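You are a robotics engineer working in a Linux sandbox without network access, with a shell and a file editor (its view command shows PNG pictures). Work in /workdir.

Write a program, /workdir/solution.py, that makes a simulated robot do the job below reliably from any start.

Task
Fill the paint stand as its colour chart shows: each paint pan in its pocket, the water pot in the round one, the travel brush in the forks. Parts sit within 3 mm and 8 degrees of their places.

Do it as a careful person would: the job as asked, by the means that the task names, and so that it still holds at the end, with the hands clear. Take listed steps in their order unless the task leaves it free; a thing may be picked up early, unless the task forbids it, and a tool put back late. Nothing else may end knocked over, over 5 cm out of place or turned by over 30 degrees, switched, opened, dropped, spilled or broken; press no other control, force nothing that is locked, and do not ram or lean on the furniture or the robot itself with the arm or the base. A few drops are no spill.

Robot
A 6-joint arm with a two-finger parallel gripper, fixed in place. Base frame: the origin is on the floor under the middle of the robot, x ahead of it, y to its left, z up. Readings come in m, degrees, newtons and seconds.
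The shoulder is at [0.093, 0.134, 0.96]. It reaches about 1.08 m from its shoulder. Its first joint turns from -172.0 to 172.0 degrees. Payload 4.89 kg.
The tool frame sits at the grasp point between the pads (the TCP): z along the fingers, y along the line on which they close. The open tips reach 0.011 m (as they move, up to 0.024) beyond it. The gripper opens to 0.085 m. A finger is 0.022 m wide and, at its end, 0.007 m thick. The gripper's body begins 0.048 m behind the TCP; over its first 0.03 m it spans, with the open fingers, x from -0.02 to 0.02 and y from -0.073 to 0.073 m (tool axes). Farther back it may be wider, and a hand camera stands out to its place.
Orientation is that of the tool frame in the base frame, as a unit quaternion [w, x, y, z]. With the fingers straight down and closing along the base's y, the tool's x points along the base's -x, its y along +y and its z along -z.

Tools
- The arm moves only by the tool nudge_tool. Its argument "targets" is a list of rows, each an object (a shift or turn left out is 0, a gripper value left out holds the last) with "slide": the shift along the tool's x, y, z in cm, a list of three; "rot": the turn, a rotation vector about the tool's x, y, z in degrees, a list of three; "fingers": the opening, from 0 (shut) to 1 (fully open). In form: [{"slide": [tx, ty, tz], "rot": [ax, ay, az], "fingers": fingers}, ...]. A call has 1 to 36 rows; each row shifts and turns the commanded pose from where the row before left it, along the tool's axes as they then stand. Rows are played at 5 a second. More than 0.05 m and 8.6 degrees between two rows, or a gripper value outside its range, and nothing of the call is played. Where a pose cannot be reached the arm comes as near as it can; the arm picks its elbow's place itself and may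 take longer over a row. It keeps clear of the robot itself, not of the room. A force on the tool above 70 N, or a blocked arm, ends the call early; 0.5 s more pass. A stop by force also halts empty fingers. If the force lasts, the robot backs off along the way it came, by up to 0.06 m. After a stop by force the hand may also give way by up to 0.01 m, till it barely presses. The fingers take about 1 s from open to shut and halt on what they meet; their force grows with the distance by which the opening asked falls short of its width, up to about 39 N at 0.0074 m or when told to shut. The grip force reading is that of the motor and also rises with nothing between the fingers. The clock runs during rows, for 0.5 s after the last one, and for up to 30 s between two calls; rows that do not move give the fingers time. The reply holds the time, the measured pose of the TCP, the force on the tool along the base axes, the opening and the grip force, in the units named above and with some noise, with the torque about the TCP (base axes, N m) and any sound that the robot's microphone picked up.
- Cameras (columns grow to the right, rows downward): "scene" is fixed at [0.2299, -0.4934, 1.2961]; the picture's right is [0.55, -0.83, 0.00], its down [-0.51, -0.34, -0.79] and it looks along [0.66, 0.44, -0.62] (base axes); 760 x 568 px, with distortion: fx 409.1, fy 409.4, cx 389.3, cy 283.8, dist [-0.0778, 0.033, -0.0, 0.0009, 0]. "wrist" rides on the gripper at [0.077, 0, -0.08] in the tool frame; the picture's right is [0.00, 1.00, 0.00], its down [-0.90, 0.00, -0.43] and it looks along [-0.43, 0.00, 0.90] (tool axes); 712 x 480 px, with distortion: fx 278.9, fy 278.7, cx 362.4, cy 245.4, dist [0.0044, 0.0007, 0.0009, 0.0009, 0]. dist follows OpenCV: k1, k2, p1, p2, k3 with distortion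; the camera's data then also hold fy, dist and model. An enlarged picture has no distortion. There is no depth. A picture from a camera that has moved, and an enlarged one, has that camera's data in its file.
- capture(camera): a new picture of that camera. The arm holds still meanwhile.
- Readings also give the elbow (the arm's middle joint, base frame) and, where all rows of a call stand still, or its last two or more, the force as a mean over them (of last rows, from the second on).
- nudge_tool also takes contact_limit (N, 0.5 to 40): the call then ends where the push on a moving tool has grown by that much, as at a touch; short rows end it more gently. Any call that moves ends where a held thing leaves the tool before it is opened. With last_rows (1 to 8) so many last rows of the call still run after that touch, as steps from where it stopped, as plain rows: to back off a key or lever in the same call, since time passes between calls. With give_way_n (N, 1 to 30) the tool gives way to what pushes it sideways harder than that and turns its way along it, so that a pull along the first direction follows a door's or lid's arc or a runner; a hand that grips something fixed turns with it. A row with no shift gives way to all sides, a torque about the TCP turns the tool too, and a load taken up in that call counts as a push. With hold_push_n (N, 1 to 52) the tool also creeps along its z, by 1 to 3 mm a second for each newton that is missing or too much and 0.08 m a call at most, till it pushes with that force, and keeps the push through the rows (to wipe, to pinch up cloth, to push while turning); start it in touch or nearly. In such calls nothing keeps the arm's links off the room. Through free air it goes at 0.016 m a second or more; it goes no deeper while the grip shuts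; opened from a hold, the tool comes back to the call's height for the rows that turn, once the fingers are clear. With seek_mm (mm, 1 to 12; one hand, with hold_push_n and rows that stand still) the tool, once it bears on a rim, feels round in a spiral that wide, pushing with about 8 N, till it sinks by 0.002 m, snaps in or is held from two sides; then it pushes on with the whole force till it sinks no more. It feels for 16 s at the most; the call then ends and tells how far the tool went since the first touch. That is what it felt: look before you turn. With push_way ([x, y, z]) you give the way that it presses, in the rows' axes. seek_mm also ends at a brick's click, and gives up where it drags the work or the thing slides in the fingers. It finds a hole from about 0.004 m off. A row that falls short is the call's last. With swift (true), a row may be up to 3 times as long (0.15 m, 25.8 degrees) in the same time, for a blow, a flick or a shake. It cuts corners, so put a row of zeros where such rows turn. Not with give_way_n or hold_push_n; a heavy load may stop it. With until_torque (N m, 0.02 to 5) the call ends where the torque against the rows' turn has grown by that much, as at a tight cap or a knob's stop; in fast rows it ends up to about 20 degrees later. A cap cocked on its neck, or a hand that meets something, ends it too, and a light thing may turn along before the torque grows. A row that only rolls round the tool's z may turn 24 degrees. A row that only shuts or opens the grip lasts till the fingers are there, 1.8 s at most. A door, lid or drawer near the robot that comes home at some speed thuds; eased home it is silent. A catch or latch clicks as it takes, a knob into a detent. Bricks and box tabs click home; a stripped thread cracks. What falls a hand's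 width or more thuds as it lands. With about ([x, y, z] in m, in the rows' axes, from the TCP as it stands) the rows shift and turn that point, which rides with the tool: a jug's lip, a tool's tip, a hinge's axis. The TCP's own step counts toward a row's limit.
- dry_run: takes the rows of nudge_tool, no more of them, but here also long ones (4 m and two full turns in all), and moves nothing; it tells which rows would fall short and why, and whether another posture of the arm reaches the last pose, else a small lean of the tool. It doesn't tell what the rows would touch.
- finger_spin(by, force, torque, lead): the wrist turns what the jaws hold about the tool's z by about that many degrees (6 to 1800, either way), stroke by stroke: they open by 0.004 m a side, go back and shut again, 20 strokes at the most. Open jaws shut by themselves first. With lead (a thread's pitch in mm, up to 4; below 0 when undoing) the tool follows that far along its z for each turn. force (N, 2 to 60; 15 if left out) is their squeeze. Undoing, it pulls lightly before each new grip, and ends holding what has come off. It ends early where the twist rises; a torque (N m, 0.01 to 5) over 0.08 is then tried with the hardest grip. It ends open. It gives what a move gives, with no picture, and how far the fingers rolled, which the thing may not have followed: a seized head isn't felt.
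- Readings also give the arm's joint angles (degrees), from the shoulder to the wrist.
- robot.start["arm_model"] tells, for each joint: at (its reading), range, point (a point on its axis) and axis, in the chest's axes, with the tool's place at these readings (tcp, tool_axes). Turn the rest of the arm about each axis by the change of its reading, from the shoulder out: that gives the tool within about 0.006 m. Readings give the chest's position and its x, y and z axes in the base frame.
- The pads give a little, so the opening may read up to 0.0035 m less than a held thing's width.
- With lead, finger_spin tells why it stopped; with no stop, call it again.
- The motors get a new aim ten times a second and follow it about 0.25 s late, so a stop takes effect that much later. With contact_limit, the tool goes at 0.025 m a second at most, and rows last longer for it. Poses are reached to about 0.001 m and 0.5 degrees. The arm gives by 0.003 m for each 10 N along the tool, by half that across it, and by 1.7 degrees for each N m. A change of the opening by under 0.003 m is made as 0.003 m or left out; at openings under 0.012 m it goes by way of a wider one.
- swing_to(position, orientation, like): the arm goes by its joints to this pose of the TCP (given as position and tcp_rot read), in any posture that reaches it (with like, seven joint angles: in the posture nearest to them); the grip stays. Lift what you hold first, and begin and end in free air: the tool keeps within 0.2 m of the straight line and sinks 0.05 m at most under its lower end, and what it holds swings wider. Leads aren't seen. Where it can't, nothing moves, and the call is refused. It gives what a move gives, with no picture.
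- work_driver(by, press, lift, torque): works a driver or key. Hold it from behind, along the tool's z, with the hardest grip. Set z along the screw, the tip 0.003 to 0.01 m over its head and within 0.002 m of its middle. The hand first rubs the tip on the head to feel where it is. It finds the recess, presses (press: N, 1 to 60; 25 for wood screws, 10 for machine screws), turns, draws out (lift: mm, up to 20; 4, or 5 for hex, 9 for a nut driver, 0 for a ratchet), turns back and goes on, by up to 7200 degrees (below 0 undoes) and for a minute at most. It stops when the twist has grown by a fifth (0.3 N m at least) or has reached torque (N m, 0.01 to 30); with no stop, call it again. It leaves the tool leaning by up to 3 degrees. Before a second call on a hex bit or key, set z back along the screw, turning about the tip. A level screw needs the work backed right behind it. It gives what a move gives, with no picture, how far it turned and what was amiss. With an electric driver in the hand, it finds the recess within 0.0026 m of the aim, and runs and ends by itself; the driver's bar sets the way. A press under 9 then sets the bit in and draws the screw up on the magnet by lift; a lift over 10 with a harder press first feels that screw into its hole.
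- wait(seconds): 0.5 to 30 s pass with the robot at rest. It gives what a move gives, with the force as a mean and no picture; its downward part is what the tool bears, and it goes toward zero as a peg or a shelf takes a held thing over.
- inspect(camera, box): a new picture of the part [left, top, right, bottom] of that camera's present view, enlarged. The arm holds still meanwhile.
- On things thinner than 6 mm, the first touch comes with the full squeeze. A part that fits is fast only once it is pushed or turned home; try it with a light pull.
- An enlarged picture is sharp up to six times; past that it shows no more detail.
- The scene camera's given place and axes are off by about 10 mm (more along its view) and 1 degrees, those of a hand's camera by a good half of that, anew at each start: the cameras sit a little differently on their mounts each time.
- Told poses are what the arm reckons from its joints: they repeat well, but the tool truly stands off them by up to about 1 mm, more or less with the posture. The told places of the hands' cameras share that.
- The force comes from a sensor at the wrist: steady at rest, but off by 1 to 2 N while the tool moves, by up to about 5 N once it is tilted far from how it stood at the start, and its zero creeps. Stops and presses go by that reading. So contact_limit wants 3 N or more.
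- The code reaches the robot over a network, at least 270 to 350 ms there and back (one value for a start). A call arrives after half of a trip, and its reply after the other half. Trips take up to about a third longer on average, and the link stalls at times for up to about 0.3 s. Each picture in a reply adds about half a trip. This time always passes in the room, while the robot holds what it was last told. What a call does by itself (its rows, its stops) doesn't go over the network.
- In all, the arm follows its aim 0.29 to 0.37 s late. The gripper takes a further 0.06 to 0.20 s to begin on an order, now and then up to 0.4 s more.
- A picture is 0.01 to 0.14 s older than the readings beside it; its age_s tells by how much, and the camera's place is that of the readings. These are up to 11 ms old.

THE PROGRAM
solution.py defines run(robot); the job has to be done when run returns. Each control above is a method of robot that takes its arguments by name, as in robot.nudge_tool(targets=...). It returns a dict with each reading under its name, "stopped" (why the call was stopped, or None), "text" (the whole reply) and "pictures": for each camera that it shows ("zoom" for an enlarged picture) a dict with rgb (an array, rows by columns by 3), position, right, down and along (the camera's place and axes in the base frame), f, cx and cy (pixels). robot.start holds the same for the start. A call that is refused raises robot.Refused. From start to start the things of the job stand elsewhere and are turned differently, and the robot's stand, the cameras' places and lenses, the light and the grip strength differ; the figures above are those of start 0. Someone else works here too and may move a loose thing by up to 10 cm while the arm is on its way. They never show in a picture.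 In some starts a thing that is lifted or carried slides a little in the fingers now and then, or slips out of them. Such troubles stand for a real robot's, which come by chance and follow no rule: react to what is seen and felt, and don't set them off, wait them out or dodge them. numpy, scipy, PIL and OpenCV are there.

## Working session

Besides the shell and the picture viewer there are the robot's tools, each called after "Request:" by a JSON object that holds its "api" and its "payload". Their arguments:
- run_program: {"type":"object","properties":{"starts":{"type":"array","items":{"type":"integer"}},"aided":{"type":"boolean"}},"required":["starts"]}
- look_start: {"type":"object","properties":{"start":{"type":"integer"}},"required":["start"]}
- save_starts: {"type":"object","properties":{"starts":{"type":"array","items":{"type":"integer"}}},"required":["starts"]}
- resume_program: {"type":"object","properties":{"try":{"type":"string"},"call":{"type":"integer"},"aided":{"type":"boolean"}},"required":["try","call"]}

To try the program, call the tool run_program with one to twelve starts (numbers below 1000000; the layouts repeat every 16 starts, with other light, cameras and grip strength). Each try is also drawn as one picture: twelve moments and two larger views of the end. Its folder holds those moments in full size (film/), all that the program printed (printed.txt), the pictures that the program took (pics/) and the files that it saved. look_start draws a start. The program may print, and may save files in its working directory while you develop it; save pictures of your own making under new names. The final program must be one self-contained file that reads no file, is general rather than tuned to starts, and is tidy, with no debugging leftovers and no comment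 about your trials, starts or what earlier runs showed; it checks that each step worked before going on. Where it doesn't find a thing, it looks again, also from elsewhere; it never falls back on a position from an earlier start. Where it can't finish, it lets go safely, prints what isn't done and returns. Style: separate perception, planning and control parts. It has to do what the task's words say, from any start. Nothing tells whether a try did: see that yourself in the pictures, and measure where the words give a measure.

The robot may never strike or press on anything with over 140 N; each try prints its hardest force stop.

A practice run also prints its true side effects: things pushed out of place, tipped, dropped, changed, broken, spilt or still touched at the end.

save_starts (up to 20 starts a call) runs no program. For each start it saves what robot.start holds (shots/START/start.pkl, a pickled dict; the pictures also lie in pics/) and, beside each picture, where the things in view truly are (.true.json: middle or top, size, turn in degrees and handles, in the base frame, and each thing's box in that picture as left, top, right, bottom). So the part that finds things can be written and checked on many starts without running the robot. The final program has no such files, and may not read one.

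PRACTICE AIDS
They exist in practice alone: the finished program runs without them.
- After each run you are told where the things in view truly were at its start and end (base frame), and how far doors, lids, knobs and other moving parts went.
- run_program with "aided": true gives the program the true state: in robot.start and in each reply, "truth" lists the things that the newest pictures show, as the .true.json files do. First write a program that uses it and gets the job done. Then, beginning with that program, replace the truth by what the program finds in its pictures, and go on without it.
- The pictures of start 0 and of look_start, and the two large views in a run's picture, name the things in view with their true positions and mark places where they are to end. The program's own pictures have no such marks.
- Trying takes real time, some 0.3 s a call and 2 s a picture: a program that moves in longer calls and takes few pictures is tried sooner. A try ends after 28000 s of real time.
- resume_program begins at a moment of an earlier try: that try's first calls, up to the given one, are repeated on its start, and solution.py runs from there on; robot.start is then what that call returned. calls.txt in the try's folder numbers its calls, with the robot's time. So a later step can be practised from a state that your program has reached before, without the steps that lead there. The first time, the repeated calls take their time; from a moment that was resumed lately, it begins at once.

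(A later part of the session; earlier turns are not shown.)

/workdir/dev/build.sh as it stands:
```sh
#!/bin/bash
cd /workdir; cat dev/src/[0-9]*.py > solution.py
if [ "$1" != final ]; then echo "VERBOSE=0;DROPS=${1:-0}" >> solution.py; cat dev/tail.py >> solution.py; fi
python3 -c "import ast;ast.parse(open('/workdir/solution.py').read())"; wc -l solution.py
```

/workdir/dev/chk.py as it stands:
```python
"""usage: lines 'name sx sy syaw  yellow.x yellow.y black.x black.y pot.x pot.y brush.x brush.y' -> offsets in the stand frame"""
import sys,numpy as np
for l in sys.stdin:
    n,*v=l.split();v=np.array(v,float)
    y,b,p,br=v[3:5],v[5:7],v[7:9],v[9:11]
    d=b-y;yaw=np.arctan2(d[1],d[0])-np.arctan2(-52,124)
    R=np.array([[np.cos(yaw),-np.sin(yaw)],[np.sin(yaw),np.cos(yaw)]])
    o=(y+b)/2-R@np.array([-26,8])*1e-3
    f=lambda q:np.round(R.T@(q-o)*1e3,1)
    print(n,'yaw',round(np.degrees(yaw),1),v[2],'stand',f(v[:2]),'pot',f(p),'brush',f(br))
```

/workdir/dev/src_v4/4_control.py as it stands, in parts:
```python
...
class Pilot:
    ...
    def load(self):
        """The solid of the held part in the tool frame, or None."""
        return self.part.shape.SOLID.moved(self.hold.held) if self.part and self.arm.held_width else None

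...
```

View /workdir/runs/023_start1/pics/000_scene.png

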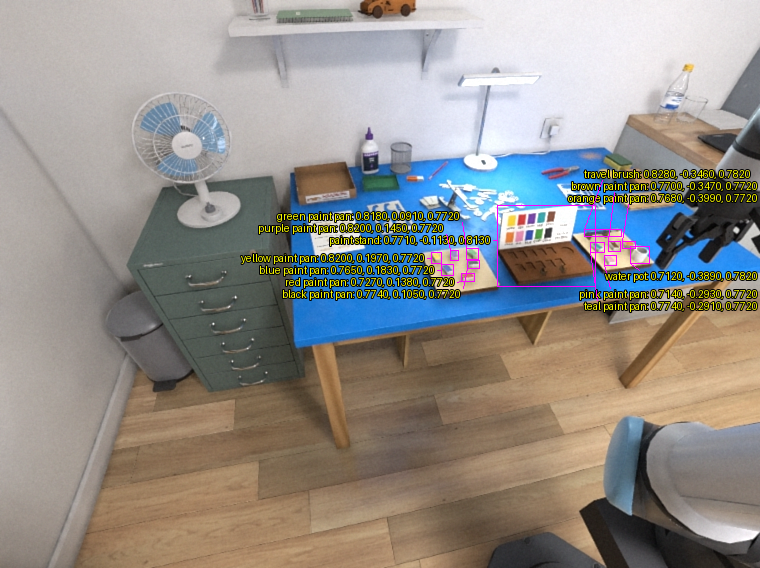

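View /workdir/runs/023_start1/pics/000_wrist.png

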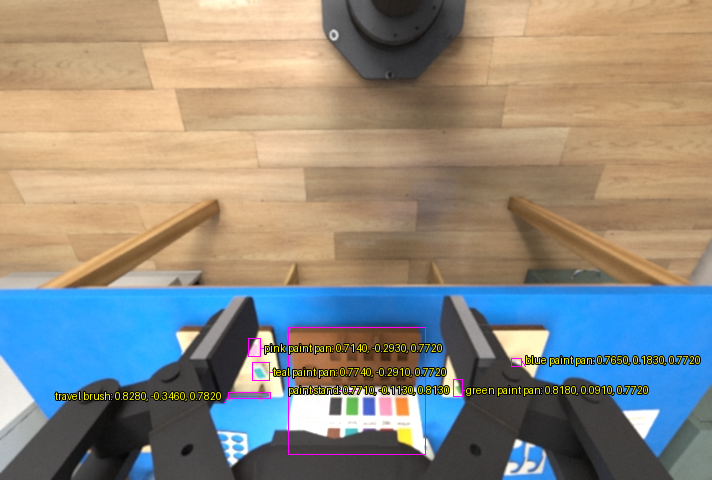

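```bash
cd /workdir; dev/build.sh 0; cat dev/src/1_models.py | head -150
```

```text
2315 solution.py
"""Fill the paint stand as its colour chart shows.

The hand camera finds the stand, is calibrated against it and reads the chart.
Each part is then picked, measured in the fingers, lowered into its place under
a force guard and checked in a new picture.

Sections: geometry, shapes, perception, planning, control, the job.
Lengths are in metres and angles in degrees; poses are 4 x 4 matrices.
"""
import copy
import itertools
from dataclasses import dataclass, field, replace
from functools import lru_cache, partial

import cv2
import numpy as np
from scipy import fft
from scipy.ndimage import gaussian_filter1d, maximum_filter
from scipy.optimize import least_squares, linear_sum_assignment
from scipy.spatial.transform import Rotation

MM = 0.001
DEG = np.pi / 180
X, Y, Z = np.eye(3)


# =============================================================================
# Geometry
# =============================================================================

def frame(position=(0, 0, 0), rotation=np.eye(3)):
    pose = np.eye(4)
    pose[:3, :3], pose[:3, 3] = rotation, position
    return pose


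def shift(x=0.0, y=0.0, z=0.0):
    return frame((x, y, z))


def turn(axis, degrees):
    return frame(rotation=cv2.Rodrigues(np.asarray(axis, float) * degrees * DEG)[0])


def twist(step):
    """The pose made of a shift step[:3] and a rotation vector step[3:] (radians)."""
    return frame(step[:3], cv2.Rodrigues(np.array(step[3:6], float))[0])


def inverse(pose):
    return frame(-pose[:3, :3].T @ pose[:3, 3], pose[:3, :3].T)


def apply(pose, points):
    return np.asarray(points) @ pose[:3, :3].T + pose[:3, 3]


def unit(vectors):
    return vectors / np.maximum(np.linalg.norm(vectors, axis=-1, keepdims=True), 1e-12)


def raised(pose, height):
    return shift(z=height) @ pose


def bearing(vector):
    return np.arctan2(vector[1], vector[0]) / DEG


def angle_between(a, b):
    return np.arccos(np.clip(unit(a) @ unit(b), -1, 1)) / DEG


def distance(pose_a, pose_b):
    return np.linalg.norm(pose_a[:3, 3] - pose_b[:3, 3])


def rotation_between(pose_a, pose_b):
    """Rotation vector in degrees, in the axes of a, that leads from a to b."""
    return Rotation.from_matrix(pose_a[:3, :3].T @ pose_b[:3, :3]).as_rotvec(degrees=True)


def close(pose_a, pose_b, length, degrees):
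    return distance(pose_a, pose_b) < length and np.linalg.norm(rotation_between(pose_a, pose_b)) < degrees


def pointing_down(heading):
    """Fingers straight down, with the hand camera on the side of this heading."""
    return turn(Z, heading) @ turn(X, 180)


@dataclass
class Solid:
    """A box, or a cylinder round its own z."""
    pose: np.ndarray
    half: np.ndarray
    round: bool = False

    @classmethod
    def spanning(cls, x, y, z, round=False):
        """From the ranges along the three axes, in millimetres."""
        ends = np.sort([x, y, z], axis=1) * MM
        return cls(frame(ends.mean(axis=1)), np.diff(ends)[:, 0] / 2, round)

    def moved(self, pose):
        return Solid(pose @ self.pose, self.half, self.round)

    def corners(self):
        return apply(self.pose, self.half * list(itertools.product((-1, 1), repeat=3)))

    def bottom(self):
        return self.corners()[:, 2].min()

    def distance(self, points):
        """Signed distance of points from the surface."""
        local = np.abs(apply(inverse(self.pose), points))
        if self.round:
            over = np.c_[np.hypot(local[:, 0], local[:, 1]), local[:, 2]] - self.half[1:]
        else:
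            over = local - self.half
        return np.linalg.norm(np.maximum(over, 0), axis=1) + np.minimum(over.max(axis=1), 0)

    def hides(self, eye, points, margin):
        """Which of the points lie behind or inside the solid, seen from the eye."""
        back = inverse(self.pose)
        start = apply(back, eye)
        rays = apply(back, points) - start + 1e-12
        ends = [(side * (self.half + margin) - start) / rays for side in (-1, 1)]
        enter, leave = np.minimum(*ends).max(axis=1), np.maximum(*ends).min(axis=1)
        return (enter < leave) & (enter < 1) & (leave > 0)

    def skin(self, spacing):
        """Points that cover the surface."""
        ticks = [np.linspace(-h, h, int(np.ceil(2 * h / spacing)) + 1) for h in self.half]
        points = np.stack(np.meshgrid(*ticks), axis=-1).reshape(-1, 3)
        points = points[np.isclose(np.abs(points), self.half).any(axis=1)]
        if self.round:
            radius = np.hypot(points[:, 0], points[:, 1])
            points[:, :2] *= (self.half[0] / np.maximum(radius, self.half[0]))[:, None]
        return apply(self.pose, points)


# Colour changes that mark an edge, as weights on red, green and blue.
LIGHTER = np.array([1, 1, 1]) / 3
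BLUER = np.array([-0.5, 0, 0.5])
WHITER = np.array([0, 0.3, 0.7])
ANY_CHANGE = np.zeros(3)


@dataclass
```

Request:
{"api": "run_program", "payload": {"starts": [154,304,306,305,311,319]}}

```text
start 154: the program ran to its end; ended at 669 s after 248 calls; force stops 0; side effects: none; picture: runs/024_start154/film.png
truly, at the start (base frame, m): paint stand middle [0.959, -0.048, 0.813], turned -178.0 degrees; yellow paint pan middle [0.927, 0.246, 0.772], turned -87.0 degrees; orange paint pan middle [0.895, -0.354, 0.772], turned -8.0 degrees; red paint pan middle [0.872, 0.141, 0.772], turned 5.0 degrees; pink paint pan middle [0.838, -0.25, 0.772], turned -98.0 degrees; purple paint pan middle [0.944, 0.2, 0.772], turned -65.0 degrees; blue paint pan middle [0.874, 0.245, 0.772], turned -20.0 degrees; teal paint pan middle [0.898, -0.246, 0.772], turned -73.0 degrees; green paint pan middle [0.968, 0.141, 0.772], turned -65.0 degrees; brown paint pan middle [0.896, -0.302, 0.772], turned -93.0 degrees; black paint pan middle [0.914, 0.163, 0.772], turned -89.0 degrees; water pot middle [0.839, -0.346, 0.782], turned -88.0 degrees; travel brush middle [0.954, -0.299, 0.782], turned -88.0 degrees
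truly, at the end (base frame, m): paint stand middle [0.957, -0.048, 0.813], turned -178.0 degrees; yellow paint pan middle [1.047, -0.064, 0.77], turned -177.0 degrees; orange paint pan middle [1.043, -0.012, 0.77], turned 3.0 degrees; red paint pan middle [1.016, -0.065, 0.77], turned 3.0 degrees; pink paint pan middle [1.012, -0.013, 0.77], turned 2.0 degrees; purple paint pan middle [0.985, -0.066, 0.77], turned -178.0 degrees; blue paint pan middle [0.981, -0.014, 0.77], turned 2.0 degrees; teal paint pan middle [0.954, -0.068, 0.77], turned 2.0 degrees; green paint pan middle [0.951, -0.016, 0.77], turned 2.0 degrees; brown paint pan middle [0.923, -0.07, 0.77], turned 2.0 degrees; black paint pan middle [0.92, -0.017, 0.77], turned -178.0 degrees; water pot middle [0.874, -0.061, 0.78], turned -72.0 degrees; travel brush middle [0.945, 0.021, 0.785], turned -177.0 degrees; front bumper middle [1.143, -0.023, 0.751], turned -12.0 degrees; pan board middle [0.92, 0.195, 0.758], turned -90.0 degrees; rear bumper middle [1.167, 0.01, 0.751], turned -49.0 degrees
seated 12 real s 693 pics 78

start 304: the program ran to its end; ended at 1014 s after 372 calls; force stops 0; side effects: none; picture: runs/024_start304/film.png
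truly, at the start (base frame, m): paint stand middle [0.832, -0.072, 0.813], turned 20.0 degrees; yellow paint pan middle [0.866, 0.24, 0.772], turned -84.0 degrees; orange paint pan middle [0.809, -0.353, 0.772], turned -11.0 degrees; red paint pan middle [0.81, 0.139, 0.772], turned -163.0 degrees; pink paint pan middle [0.757, -0.246, 0.772], turned -101.0 degrees; purple paint pan middle [0.817, 0.194, 0.772], turned 173.0 degrees; blue paint pan middle [0.77, 0.242, 0.772], turned -22.0 degrees; teal paint pan middle [0.817, -0.245, 0.772], turned -76.0 degrees; green paint pan middle [0.823, 0.245, 0.772], turned -4.0 degrees; brown paint pan middle [0.812, -0.301, 0.772], turned -96.0 degrees; black paint pan middle [0.771, 0.19, 0.772], turned -92.0 degrees; water pot middle [0.753, -0.342, 0.782], turned -91.0 degrees; travel brush middle [0.87, -0.301, 0.782], turned -91.0 degrees
truly, at the end (base frame, m): paint stand middle [0.832, -0.072, 0.813], turned 20.0 degrees; yellow paint pan middle [0.743, -0.084, 0.77], turned 20.0 degrees; orange paint pan middle [0.76, -0.133, 0.77], turned 20.0 degrees; red paint pan middle [0.771, -0.074, 0.77], turned -160.0 degrees; pink paint pan middle [0.789, -0.122, 0.77], turned 20.0 degrees; purple paint pan middle [0.8, -0.063, 0.77], turned -160.0 degrees; blue paint pan middle [0.819, -0.111, 0.77], turned 20.0 degrees; teal paint pan middle [0.829, -0.052, 0.77], turned 20.0 degrees; green paint pan middle [0.847, -0.101, 0.77], turned 20.0 degrees; brown paint pan middle [0.858, -0.041, 0.77], turned 20.0 degrees; black paint pan middle [0.876, -0.09, 0.77], turned -160.0 degrees; water pot middle [0.907, -0.034, 0.78], turned -5.0 degrees; travel brush middle [0.864, -0.134, 0.785], turned 20.0 degrees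; brush board middle [0.812, -0.299, 0.768], turned -91.0 degrees; wood chip middle [1.028, -0.076, 0.751], turned -102.0 degrees; front bumper middle [1.043, -0.023, 0.751], turned -12.0 degrees
seated 12 real s 969 pics 128

start 306: the program ran to its end; ended at 607 s after 230 calls; force stops 0; side effects: none; picture: runs/024_start306/film.png
truly, at the start (base frame, m): paint stand middle [0.849, -0.035, 0.813], turned 13.0 degrees; yellow paint pan middle [0.87, 0.297, 0.772], turned -82.0 degrees; orange paint pan middle [0.846, -0.298, 0.772], turned 13.0 degrees; red paint pan middle [0.82, 0.207, 0.772], turned 164.0 degrees; pink paint pan middle [0.739, -0.228, 0.772], turned -85.0 degrees; purple paint pan middle [0.87, 0.245, 0.772], turned -105.0 degrees; blue paint pan middle [0.774, 0.295, 0.772], turned -20.0 degrees; teal paint pan middle [0.807, -0.219, 0.772], turned -139.0 degrees; green paint pan middle [0.778, 0.218, 0.772], turned 94.0 degrees; brown paint pan middle [0.807, -0.266, 0.772], turned -80.0 degrees; black paint pan middle [0.822, 0.267, 0.772], turned -135.0 degrees; water pot middle [0.762, -0.322, 0.782], turned -75.0 degrees; travel brush middle [0.863, -0.25, 0.782], turned -75.0 degrees; pan board middle [0.82, 0.245, 0.758], turned -90.0 degrees
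truly, at the end (base frame, m): paint stand middle [0.849, -0.035, 0.813], turned 13.0 degrees; yellow paint pan middle [0.758, -0.036, 0.77], turned 13.0 degrees; orange paint pan middle [0.771, -0.086, 0.77], turned 13.0 degrees; red paint pan middle [0.789, -0.029, 0.77], turned -167.0 degrees; pink paint pan middle [0.8, -0.08, 0.77], turned 13.0 degrees; purple paint pan middle [0.82, -0.022, 0.77], turned -167.0 degrees; blue paint pan middle [0.831, -0.072, 0.77], turned 13.0 degrees; teal paint pan middle [0.849, -0.015, 0.77], turned -167.0 degrees; green paint pan middle [0.861, -0.065, 0.77], turned -167.0 degrees; brown paint pan middle [0.88, -0.008, 0.77], turned 13.0 degrees; black paint pan middle [0.892, -0.058, 0.77], turned -167.0 degrees; water pot middle [0.929, -0.007, 0.78], turned -45.0 degrees; travel brush middle [0.874, -0.1, 0.785], turned 13.0 degrees; brush board middle [0.807, -0.264, 0.768], turned -75.0 degrees; wood chip middle [1.028, -0.026, 0.751], turned -102.0 degrees; front bumper middle [1.043, 0.027, 0.751], turned -12.0 degrees
seated 12 real s 622 pics 73

start 305: the program ran to its end; ended at 525 s after 215 calls; force stops 0; side effects: none; picture: runs/024_start305/film.png
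truly, at the start (base frame, m): paint stand middle [0.771, -0.113, 0.813], turned -90.0 degrees; yellow paint pan middle [0.82, 0.197, 0.772], turned -82.0 degrees; orange paint pan middle [0.768, -0.399, 0.772], turned -10.0 degrees; red paint pan middle [0.727, 0.138, 0.772], turned 174.0 degrees; pink paint pan middle [0.714, -0.293, 0.772], turned -100.0 degrees; purple paint pan middle [0.82, 0.145, 0.772], turned -105.0 degrees; blue paint pan middle [0.765, 0.183, 0.772], turned 105.0 degrees; teal paint pan middle [0.774, -0.291, 0.772], turned -75.0 degrees; green paint pan middle [0.818, 0.091, 0.772], turned -65.0 degrees; brown paint pan middle [0.77, -0.347, 0.772], turned -95.0 degrees; black paint pan middle [0.774, 0.105, 0.772], turned -7.0 degrees; water pot middle [0.712, -0.389, 0.782], turned -90.0 degrees; travel brush middle [0.828, -0.346, 0.782], turned -90.0 degrees; pan board middle [0.77, 0.145, 0.758], turned -90.0 degrees
truly, at the end (base frame, m): paint stand middle [0.771, -0.112, 0.813], turned -90.0 degrees; yellow paint pan middle [0.791, -0.024, 0.77], turned -90.0 degrees; orange paint pan middle [0.74, -0.023, 0.77], turned 90.0 degrees; red paint pan middle [0.791, -0.055, 0.77], turned 90.0 degrees; pink paint pan middle [0.739, -0.054, 0.77], turned -90.0 degrees; purple paint pan middle [0.792, -0.086, 0.77], turned -91.0 degrees; blue paint pan middle [0.74, -0.086, 0.77], turned 90.0 degrees; teal paint pan middle [0.791, -0.117, 0.77], turned -90.0 degrees; green paint pan middle [0.739, -0.116, 0.77], turned -90.0 degrees; brown paint pan middle [0.791, -0.148, 0.77], turned -90.0 degrees; black paint pan middle [0.739, -0.148, 0.77], turned -90.0 degrees; water pot middle [0.781, -0.196, 0.78], turned -84.0 degrees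; travel brush middle [0.702, -0.121, 0.785], turned -90.0 degrees; front bumper middle [0.993, -0.073, 0.751], turned -12.0 degrees; wood chip middle [0.978, -0.127, 0.751], turned -102.0 degrees; rear bumper middle [1.017, -0.04, 0.751], turned -49.0 degrees
seated 12 real s 557 pics 70

start 311: the program ran to its end; ended at 546 s after 215 calls; force stops 0; side effects: none; picture: runs/024_start311/film.png
truly, at the start (base frame, m): paint stand middle [0.792, -0.053, 0.813], turned -155.0 degrees; yellow paint pan middle [0.82, 0.247, 0.772], turned -82.0 degrees; orange paint pan middle [0.761, -0.347, 0.772], turned -5.0 degrees; red paint pan middle [0.811, 0.147, 0.772], turned 82.0 degrees; pink paint pan middle [0.698, -0.246, 0.772], turned -95.0 degrees; purple paint pan middle [0.79, 0.196, 0.772], turned 166.0 degrees; blue paint pan middle [0.739, 0.236, 0.772], turned 170.0 degrees; teal paint pan middle [0.758, -0.239, 0.772], turned -70.0 degrees; green paint pan middle [0.764, 0.144, 0.772], turned -124.0 degrees; brown paint pan middle [0.758, -0.295, 0.772], turned -90.0 degrees; black paint pan middle [0.726, 0.193, 0.772], turned -90.0 degrees; water pot middle [0.704, -0.342, 0.782], turned -85.0 degrees; travel brush middle [0.816, -0.289, 0.782], turned -85.0 degrees; pan board middle [0.77, 0.195, 0.758], turned -90.0 degrees
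truly, at the end (base frame, m): paint stand middle [0.792, -0.053, 0.813], turned -155.0 degrees; yellow paint pan middle [0.879, -0.034, 0.77], turned -156.0 degrees; orange paint pan middle [0.859, 0.013, 0.77], turned 25.0 degrees; red paint pan middle [0.851, -0.047, 0.77], turned 25.0 degrees; pink paint pan middle [0.83, 0.0, 0.77], turned -156.0 degrees; purple paint pan middle [0.824, -0.06, 0.77], turned -155.0 degrees; blue paint pan middle [0.802, -0.013, 0.77], turned -156.0 degrees; teal paint pan middle [0.795, -0.073, 0.77], turned -157.0 degrees; green paint pan middle [0.774, -0.026, 0.77], turned -155.0 degrees; brown paint pan middle [0.767, -0.086, 0.77], turned -156.0 degrees; black paint pan middle [0.745, -0.039, 0.77], turned -156.0 degrees; water pot middle [0.719, -0.097, 0.78], turned -61.0 degrees; travel brush middle [0.755, 0.006, 0.785], turned -155.0 degrees; pan board middle [0.77, 0.195, 0.758], turned -90.0 degrees; wood chip middle [0.978, -0.076, 0.751], turned -102.0 degrees; front bumper middle [0.993, -0.023, 0.751], turned -12.0 degrees
seated 12 real s 560 pics 70

start 319: the program ran to its end; ended at 520 s after 219 calls; force stops 0; side effects: none; picture: runs/024_start319/film.png
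truly, at the start (base frame, m): paint stand middle [0.862, -0.051, 0.813], turned -78.0 degrees; yellow paint pan middle [0.871, 0.243, 0.772], turned -175.0 degrees; orange paint pan middle [0.829, -0.346, 0.772], turned -11.0 degrees; red paint pan middle [0.822, 0.141, 0.772], turned 5.0 degrees; pink paint pan middle [0.776, -0.24, 0.772], turned -101.0 degrees; purple paint pan middle [0.92, 0.195, 0.772], turned -105.0 degrees; blue paint pan middle [0.824, 0.245, 0.772], turned -20.0 degrees; teal paint pan middle [0.836, -0.239, 0.772], turned -76.0 degrees; green paint pan middle [0.918, 0.141, 0.772], turned -65.0 degrees; brown paint pan middle [0.832, -0.294, 0.772], turned -96.0 degrees; black paint pan middle [0.826, 0.193, 0.772], turned -90.0 degrees; water pot middle [0.773, -0.336, 0.782], turned -91.0 degrees; travel brush middle [0.89, -0.294, 0.782], turned -91.0 degrees
truly, at the end (base frame, m): paint stand middle [0.862, -0.05, 0.813], turned -78.0 degrees; yellow paint pan middle [0.864, 0.04, 0.77], turned 102.0 degrees; orange paint pan middle [0.812, 0.029, 0.77], turned -78.0 degrees; red paint pan middle [0.869, 0.009, 0.77], turned -78.0 degrees; pink paint pan middle [0.819, -0.001, 0.77], turned -78.0 degrees; purple paint pan middle [0.876, -0.021, 0.77], turned -78.0 degrees; blue paint pan middle [0.825, -0.032, 0.77], turned -78.0 degrees; teal paint pan middle [0.882, -0.051, 0.77], turned -78.0 degrees; green paint pan middle [0.831, -0.061, 0.77], turned -78.0 degrees; brown paint pan middle [0.889, -0.082, 0.77], turned -78.0 degrees; black paint pan middle [0.838, -0.092, 0.77], turned -79.0 degrees; water pot middle [0.888, -0.131, 0.78], turned -71.0 degrees; travel brush middle [0.796, -0.074, 0.785], turned -78.0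 degrees; pan board middle [0.87, 0.195, 0.758], turned -90.0 degrees; front bumper middle [1.093, -0.023, 0.751], turned -12.0 degrees; rear bumper middle [1.117, 0.01, 0.751], turned -49.0 degrees
seated 12 real s 536 pics 73
```

```bash
cd /workdir; python3 dev/chk.py <<'E'
154 0.957 -0.048 -178 1.047 -0.064 0.92 -0.017 0.874 -0.061 0.945 0.021
304 0.832 -0.072 20 0.743 -0.084 0.876 -0.09 0.907 -0.034 0.864 -0.134
306 0.849 -0.035 13 0.758 -0.036 0.892 -0.058 0.929 -0.007 0.874 -0.1
305 0.771 -0.112 -90 0.791 -0.024 0.739 -0.148 0.781 -0.196 0.702 -0.121
311 0.792 -0.053 -155 0.879 -0.034 0.745 -0.039 0.719 -0.097 0.755 0.006
319 0.862 -0.05 -78 0.864 0.04 0.838 -0.092 0.888 -0.131 0.796 -0.074
E
for d in runs/024_*; do echo == $d; cat $d/printed.txt | head; grep '!\|Setback' $d/log.txt; done
```

```text
154 yaw 182.4 -178.0 stand [ 0.8 14.4] pot [84.3 23.8] brush [  9.8 -55.1]
304 yaw 20.2 20.0 stand [ 0.3 14.3] pot [83.8 24.1] brush [  9.  -54.9]
306 yaw 13.4 13.0 stand [ 0.1 14.1] pot [84.4 22.8] brush [  9.4 -54.9]
305 yaw -90.0 -90.0 stand [ 0. 14.] pot [84. 24.] brush [  9. -55.]
311 yaw -155.1 -155.0 stand [-0.9 14.6] pot [83.8 23.7] brush [  7.8 -54.5]
319 yaw -78.4 -78.0 stand [-0.3 13.9] pot [84.3 23.1] brush [ 10.  -55.5]
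== runs/024_start154
seated 12 real s 693 pics 78
[35] ! slid from [958.9, -33.2, 768.8] yaw -177.8 tilt 0.1 goal [878.9, -13.2, 768.8] yaw -177.8 tilt 0.1 got [880.3, -14.2, 768.6] yaw -178.0 tilt 0.1
[228] ! slid from [881.4, -12.8, 769.3] yaw -178.6 tilt 0.3 goal [961.1, -33.9, 769.3] yaw -178.6 tilt 0.3 got [956.9, -33.9, 769.3] yaw -177.0 tilt 0.2
== runs/024_start304
seated 12 real s 969 pics 128
Setback with pan 5 of the front row: it slipped out of the fingers.
[168] ! v56 examined pan 5 of the front row [1003.0, -22.0, 768.0] -> False []
[178] ! v61 examined pan 5 of the front row [1054.0, -19.0, 768.0] -> False []
[184] ! v64 examined pan 5 of the front row [1080.0, 28.0, 768.0] -> False []
[190] ! v67 examined pan 5 of the front row [1097.0, 76.0, 768.0] -> False []
[198] ! v71 examined pan 5 of the front row [624.0, -255.0, 768.0] -> False []
[206] ! v75 examined pan 5 of the front row [1039.0, -361.0, 768.0] -> False []
[212] ! v78 examined pan 5 of the front row [1060.0, -351.0, 768.0] -> False []
[218] ! v81 examined pan 5 of the front row [1082.0, -147.0, 768.0] -> False []
[226] ! v85 examined pan 5 of the front row [757.0, 173.0, 768.0] -> ([754.8, 171.8, 772.2], -41, 180) []
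[237] ! set down [745.3, 177.3, 801.0] yaw -126.7 tilt 91.6 lean 56
[246] ! v90 examined pan 5 of the front row [766.0, 199.0, 768.0] -> ([763.0, 197.5, 775.5], 43, 88) []
[257] ! set down [774.1, 203.8, 792.8] yaw 48.5 tilt 7.9 lean 56
[266] ! v95 examined pan 5 of the front row [788.0, 219.0, 772.0] -> ([788.4, 217.5, 772.1], 49, 0) []
[294] ! set down [757.4, -297.4, 801.1] yaw 105.0 tilt 0.3 lean 0
Setback with the water pot: it slipped out of the fingers.
[328] ! v112 examined the water pot [762.0, -344.0, 768.0] -> ([754.3, -342.8, 781.6], 0, 0) []
== runs/024_start305
seated 12 real s 557 pics 70
== runs/024_start306
seated 12 real s 622 pics 73
[175] ! set down [820.9, -316.9, 801.0] yaw 13.2 tilt 0.2 lean 0
== runs/024_start311
seated 12 real s 560 pics 70
== runs/024_start319
seated 12 real s 536 pics 73
Setback with pan 1 of the back row: it slipped out of the fingers.
```

View /workdir/runs/024_start304/film.png

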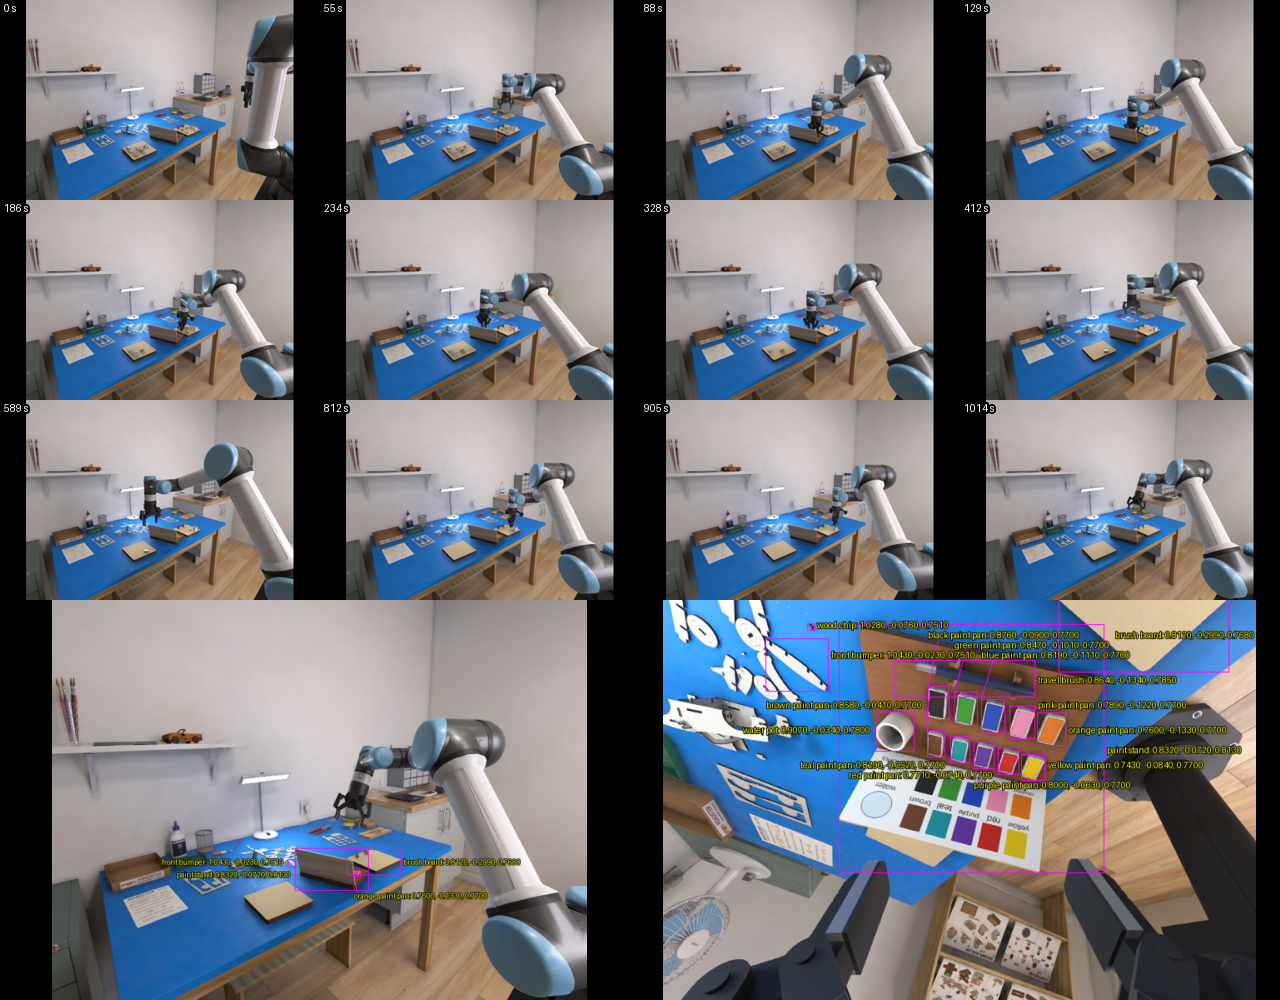

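```bash
cd /workdir; sed -n 150,420p dev/src/1_models.py; ls shots | head -40; python3 - <<'E'
import json,glob
f=sorted(glob.glob('/workdir/shots/1/pics/*.true.json'))
print(f)
for x in f[:1]:
    d=json.load(open(x))
    print(type(d), d.keys() if isinstance(d,dict) else len(d))
    for t in (d if isinstance(d,list) else d.get('things',[])):
        if 'brush' in json.dumps(t) or 'stand' in json.dumps(t): print(t)
E
```

```text
@dataclass
class Outline:
    """Samples of edges: each has a direction along it, one across it, and the
    colour change met in crossing it (either way round unless it is signed)."""
    points: np.ndarray
    along: np.ndarray
    across: np.ndarray
    tint: np.ndarray
    signed: np.ndarray

    @classmethod
    def of(cls, points, along, across, tint, signed=True):
        points = np.atleast_2d(points)
        spread = [np.broadcast_to(v, points.shape) for v in (along, across, tint)]
        return cls(points, *spread, np.full(len(points), signed and bool(np.any(tint))))

    @classmethod
    def line(cls, start, end, across, tint, signed=True, spacing=4 * MM, trim=1.5 * MM):
        start, end = np.asarray(start, float), np.asarray(end, float)
        length, along = np.linalg.norm(end - start), unit(end - start)
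        steps = np.linspace(trim, length - trim, max(2, int(round(length / spacing))))
        return cls.of(start + steps[:, None] * along, along, across, tint, signed)

    @classmethod
    def rectangle(cls, width, length, tint, **options):
        sides = []
        for out, along, depth, span in ((X, Y, width, length), (Y, X, length, width)):
            for way in (out, -out):
                middle = way * depth / 2
                sides.append(cls.line(middle - along * span / 2, middle + along * span / 2,
                                      way, tint, **options))
        return cls.join(sides)

    @classmethod
    def circle(cls, radius, tint, signed=True, count=36):
        angles = np.linspace(0, 2 * np.pi, count, endpoint=False)
        out = np.c_[np.cos(angles), np.sin(angles), 0 * angles]
        return cls.of(radius * out, np.cross(Z, out), out, tint, signed)

    @classmethod
    def join(cls, outlines):
        return cls(*(np.concatenate(same) for same in zip(*(vars(o).values() for o in outlines))))

    def moved(self, pose):
        rotation = pose[:3, :3].T
        return Outline(apply(pose, self.points), self.along @ rotation, self.across @ rotation,
                       self.tint, self.signed)

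    def where(self, keep):
        return Outline(*(values[keep] for values in vars(self).values()))

    def lowered(self, eye, near, far):
        """Moved down by one amount where its outer side faces the eye, by another elsewhere."""
        facing = np.sum((eye - self.points) * self.across, axis=1) > 0
        return Outline.join([self.where(facing).moved(shift(z=-near)), self.where(~facing).moved(shift(z=-far))])


# =============================================================================
# Shapes of the hand and of the kit
# =============================================================================

class Hand:
    """The gripper, in the tool frame."""
    WIDEST = 85 * MM
    LINK = 57.5 * MM

    @classmethod
    def reach(cls, opening):
        """How far the finger tips stand beyond the tool's origin."""
        return np.sqrt(cls.LINK ** 2 - (opening / 2 - 5.5 * MM) ** 2) - 33 * MM

    @classmethod
    def fingers(cls, opening):
        inner, tip = opening / 2 / MM, cls.reach(opening) / MM
        solids = []
        for side in (-1, 1):
            for half, thick, low, high in ((11, 7, 0, 40), (8, 13.5, 7, 42), (14, 32, 42, 62)):
                solids.append(Solid.spanning((-half, half), (side * inner, side * (inner + thick)),
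                                             (tip - low, tip - high)))
            solids.append(Solid.spanning((-20, 20), (side * min(inner, 7), side * (inner + 38)),
                                         (tip - 60, tip - 74)))
        return solids

    BODY = [Solid.spanning((-20, 20), (-73, 73), (-95, -48)),
            Solid.spanning((-39, 39), (-39, 39), (-240, -92), round=True),
            Solid.spanning((-58, -32), (-20, 20), (-128, -84))]
    CAMERA = Solid.spanning((58, 108), (-20, 20), (-132, -72))
    WRIST = Solid.spanning((-60, 60), (-60, 60), (-340, -220), round=True)

    @classmethod
    @lru_cache
    def skin(cls, opening):
        """Points on the hand, and the extra room that each one is to be given."""
        fingers = cls.fingers(opening)
        fine = np.vstack([solid.skin(4 * MM) for solid in fingers[:2] + fingers[4:6]])
        coarse = np.vstack([solid.skin(11 * MM) for solid in fingers[2:4] + fingers[6:] + cls.BODY + [cls.CAMERA]]
                           + [cls.WRIST.skin(25 * MM)])
        return np.vstack([fine, coarse]), np.r_[np.zeros(len(fine)), np.full(len(coarse), 3 * MM)]


class Board:
    """A square board that loose parts lie on. Origin: the middle of its top."""
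    SIDE, THICK = 170 * MM, 16 * MM
    SOLID = Solid.spanning((-85, 85), (-85, 85), (-16, 0))
    PATTERN = Outline.rectangle(SIDE, SIDE, BLUER, spacing=6 * MM, trim=8 * MM)

    @classmethod
    def outline(cls, eye):
        return cls.PATTERN.lowered(eye, cls.THICK, 0)


class Stand:
    """Origin: the middle of the base's top; y points to the chart, x to its right."""
    THICK, POCKET_DEPTH = 19 * MM, 5 * MM
    COLUMNS = (-88 + 31 * np.arange(5)) * MM
    POCKETS = [shift(x, y) for y, x in itertools.product((34 * MM, -18 * MM), COLUMNS)]
    ROUND_POCKET = shift(84 * MM, 24 * MM)
    FREE_SPOT = np.array([84, -32, 0]) * MM
    BRUSH_SEAT = shift(-10 * MM, -55 * MM, 16.5 * MM)
    CHART = shift(y=63.85 * MM) @ turn(X, 75.2)
    CHART_HEIGHT, CHART_THICK = 112 * MM, 5 * MM
    SWATCHES = [shift(x, y) for y, x in itertools.product((87.1 * MM, 35.8 * MM), COLUMNS)]

    BASE_SOLID = Solid.spanning((-118, 118), (-70, 70), (-19, 0))
    CHART_SOLID = Solid.spanning((-118, 118), (0, 112), (-5, 0)).moved(CHART)
    CHART_BACK = Solid.spanning((-118, 118), (0, 112), (-5, -2)).moved(CHART)
    FORK_SOLIDS = [Solid.spanning((x - 3, x + 3), (-65, -45), (0, 20)) for x in (-40, 20)]
    EXTENT = np.vstack([BASE_SOLID.corners(), apply(CHART, np.c_[COLUMNS, np.full(5, 103 * MM), np.zeros(5)])])

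    RECESSES = [Outline.rectangle(19.4 * MM, 30.25 * MM, LIGHTER, trim=2.5 * MM).moved(p) for p in POCKETS]
    RECESSES.append(Outline.circle(18.2 * MM, LIGHTER, count=28).moved(ROUND_POCKET))
    BORDER = Outline.rectangle(236 * MM, 140 * MM, WHITER, spacing=5 * MM, trim=9 * MM)
    BORDER = BORDER.where(BORDER.points[:, 1] < 60 * MM)
    CHART_FOOT = Outline.line(-118 * MM * X, 118 * MM * X, Y, WHITER, spacing=7 * MM).moved(CHART @ shift(y=2 * MM))
    PRINT = Outline.join([Outline.rectangle(23.9 * MM, 32 * MM, ANY_CHANGE, spacing=9 * MM, trim=4 * MM)
                          .moved(s) for s in SWATCHES]).moved(CHART)

    @classmethod
    def empty_recesses(cls, contents):
        return [recess for k, recess in enumerate(cls.RECESSES) if k not in [part.number for part in contents]]

    @classmethod
    def outline(cls, eye, contents=(), with_paints=True):
        """contents: the parts that sit in the stand, posed in its frame."""
        edges = Outline.join(cls.empty_recesses(contents) + [cls.BORDER.lowered(eye, cls.THICK, 0)])
        if unit(apply(inverse(cls.CHART), eye))[2] > 0.2:
            edges = Outline.join([edges, cls.CHART_FOOT, cls.PRINT])
        for part in contents:
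            edges = edges.where(~part.solid.hides(eye, edges.points, 1.5 * MM))
        paints = [Pan.paint_outline(np.zeros(3), apply(inverse(pan.pose), eye), spacing=4 * MM).moved(pan.pose)
                  for pan in contents if pan.shape is Pan and with_paints]
        edges = Outline.join([edges] + paints)
        tall = [part.solid for part in contents if part.shape is not Pan]
        for solid in tall + cls.FORK_SOLIDS + [cls.CHART_BACK]:
            edges = edges.where(~solid.hides(eye, edges.points, 1.5 * MM))
        return edges


class Pan:
    """Origin: the middle of its foot; y along its length, z up."""
    WIDTH, HEIGHT = 19 * MM, 13 * MM
    SOLID = Solid.spanning((-9.5, 9.5), (-15, 15), (0, 13))
    PAINT_SOLID = Solid.spanning((-7, 7), (-12, 12), (12, 13))
    PATTERN = Outline.rectangle(17.6 * MM, 28.6 * MM, ANY_CHANGE, spacing=2 * MM)
    PATTERN_HEIGHT, YAW_RANGE, SLIDE = HEIGHT, 180, 12 * MM
    ATTITUDES = [np.eye(4)] + [turn(axis, angle) for axis in (X, Y) for angle in (-45, 45, 90)]

    END_WALL = Outline.join(
        [Outline.line(np.array([-6.5, 14.15, 0]) * MM, np.array([6.5, 14.15, 0]) * MM, Y, -WHITER,
                      spacing=0.8 * MM, trim=0)]
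        + [Outline.line(np.array([side * 9.05, 13.0, 1.5]) * MM, np.array([side * 9.55, 13.7, 11.5]) * MM,
                        side * X, -WHITER, spacing=1.2 * MM, trim=0) for side in (-1, 1)])

    @classmethod
    def silhouette(cls, eye):
        half, middle = np.array([9.2, 14.7, 6.5]) * MM, cls.SOLID.pose[:3, 3]
        edges = []
        for (first, second, along), signs in itertools.product(itertools.permutations(np.eye(3)),
                                                               itertools.product((-1, 1), repeat=2)):
            shown, averted = signs[0] * first, signs[1] * second
            if (eye - middle) @ shown > half @ first and (eye - middle) @ averted <= half @ second:
                ends = [middle + half * (shown + averted + way * along) for way in (-1, 1)]
                edges.append(Outline.line(*ends, averted, -LIGHTER, spacing=2.5 * MM, trim=2 * MM))
        return Outline.join(edges)

    @classmethod
    def paint_outline(cls, colour, eye, spacing=1.5 * MM):
        """The paint lies a little below the rim, which hides its near edges."""
        tint = np.maximum(1.15 * max(colour.max(), 150) - colour, 0)
        edges = Outline.rectangle(17 * MM, 28.1 * MM, tint / tint.sum(), spacing=spacing, trim=2 * MM)
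        return edges.moved(shift(z=cls.HEIGHT)).lowered(eye, 0.3 * MM, 0.8 * MM)

    @classmethod
    def held_outline(cls, colour, eye, near_end_only=False):
        """What shows between the pads: the paint, and the end wall that faces the eye."""
        paint = cls.paint_outline(colour, eye)
        if near_end_only:
            paint = paint.where(paint.across[:, 1] * eye[1] > 0)
        return Outline.join([paint, cls.END_WALL.moved(turn(Z, 180 * (eye[1] < 0)))])


class Pot:
    """Origin: the middle of its foot; z up."""
    RADIUS, BORE, HEIGHT = 18 * MM, 15 * MM, 32 * MM
    SOLID = Solid.spanning((-18, 18), (-18, 18), (0, 32), round=True)
    PATTERN = Outline.join([Outline.circle(RADIUS, ANY_CHANGE, count=48),
                            Outline.circle(BORE, LIGHTER, count=48)])
    PATTERN_HEIGHT, YAW_RANGE, SLIDE = HEIGHT, 0, 9 * MM
    ATTITUDES = [turn(X, angle) for angle in (-45, 0, 45, 90)]

    @classmethod
    def silhouette(cls, eye, tint=-LIGHTER):
        ring = Outline.circle(cls.RADIUS, tint, count=60)
        near = np.sum((eye - ring.points) * ring.across, axis=1) > 0
        edges = [ring.where(near != (eye[2] > cls.HEIGHT)).moved(shift(z=cls.HEIGHT)),
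                 ring.where(near != (eye[2] < 0))]
        offset = np.hypot(eye[0], eye[1])
        if offset > 2.5 * cls.RADIUS:
            for side in (-1, 1):
                out = apply(turn(Z, bearing(eye) + side * np.arccos(cls.RADIUS / offset) / DEG), X)
                foot = cls.RADIUS * out
                edges.append(Outline.line(foot, foot + cls.HEIGHT * Z, out, tint))
        return Outline.join(edges)

    @classmethod
    def outline(cls, eye):
        bore = Outline.circle(cls.BORE, LIGHTER, count=40).moved(shift(z=cls.HEIGHT))
        return Outline.join([cls.silhouette(eye, ANY_CHANGE), bore])


class Brush:
    """Origin: on its axis, midway between the points where it rests; x to the tip."""
    RADIUS, FERRULE_RADIUS = 4.5 * MM, 3.5 * MM
    BUTT, SHOULDER, HAIR, TIP = np.array([-47.4, 44.1, 63.9, 85.8]) * MM
    REST_HEIGHT = 16.5 * MM
    SOLID = Solid.spanning((-48, 86), (-4.5, 4.5), (-4.5, 4.5))
    REST_SOLIDS = [Solid.spanning((x - 3, x + 3), (-10, 10), (-16.5, 3.5)) for x in (-30, 30)]
    PATTERN_HEIGHT, YAW_RANGE, SLIDE = 0, 360, 33 * MM

    @classmethod
    def outline(cls, eye):
        up = unit(eye * (0, 1, 1))
        profile = [((cls.BUTT, 3 * MM), (cls.BUTT + 7 * MM, cls.RADIUS), BLUER),
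                   ((cls.BUTT + 7 * MM, cls.RADIUS), (cls.SHOULDER, cls.RADIUS), BLUER),
                   ((cls.SHOULDER, cls.FERRULE_RADIUS), (cls.HAIR, cls.FERRULE_RADIUS), BLUER),
                   ((cls.HAIR + 6 * MM, 3.8 * MM), (cls.TIP, 0.3 * MM), ANY_CHANGE)]
        edges = [Outline.line(a * X + r * out, b * X + s * out, out, tint, signed=False, spacing=3 * MM)
                 for (a, r), (b, s), tint in profile for out in (np.cross(X, up), -np.cross(X, up))]
        for x, radius, tint in ((cls.BUTT, 3 * MM, ANY_CHANGE),
                                (cls.SHOULDER, cls.RADIUS if eye[0] < cls.SHOULDER else cls.FERRULE_RADIUS,
                                 LIGHTER),
                                (cls.HAIR, cls.FERRULE_RADIUS, -BLUER)):
            side = -up if x == cls.BUTT and eye[0] < x else up
            spokes = np.array([apply(turn(X, a), side) for a in np.linspace(-45, 45, 8)])
            edges.append(Outline.of(x * X + radius * spokes, np.cross(X, spokes), X, tint))
        return Outline.join(edges)


Brush.PATTERN = Brush.outline(Z)
0
1
10
106
11
12
122
13
138
14
15
154
16
17
170
186
2
20
202
218
234
250
26
3
36
4
42
5
6
7
8
9
['/workdir/shots/1/pics/000_scene.true.json', '/workdir/shots/1/pics/000_wrist.true.json']
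<class 'dict'> dict_keys(['time_s', 'things'])
{'name': 'paint stand', 'centre': [0.771, -0.113, 0.813], 'size': [0.236, 0.168, 0.127], 'yaw': -90.0, 'tilt': 0, 'foot_top_z': [0.75, 0.877], 'box': [497, 205, 595, 286]}
{'name': 'travel brush', 'centre': [0.828, -0.346, 0.782], 'size': [0.134, 0.009, 0.009], 'yaw': -90.0, 'tilt': 6, 'foot_top_z': [0.778, 0.787], 'box': [584, 229, 621, 236]}
```

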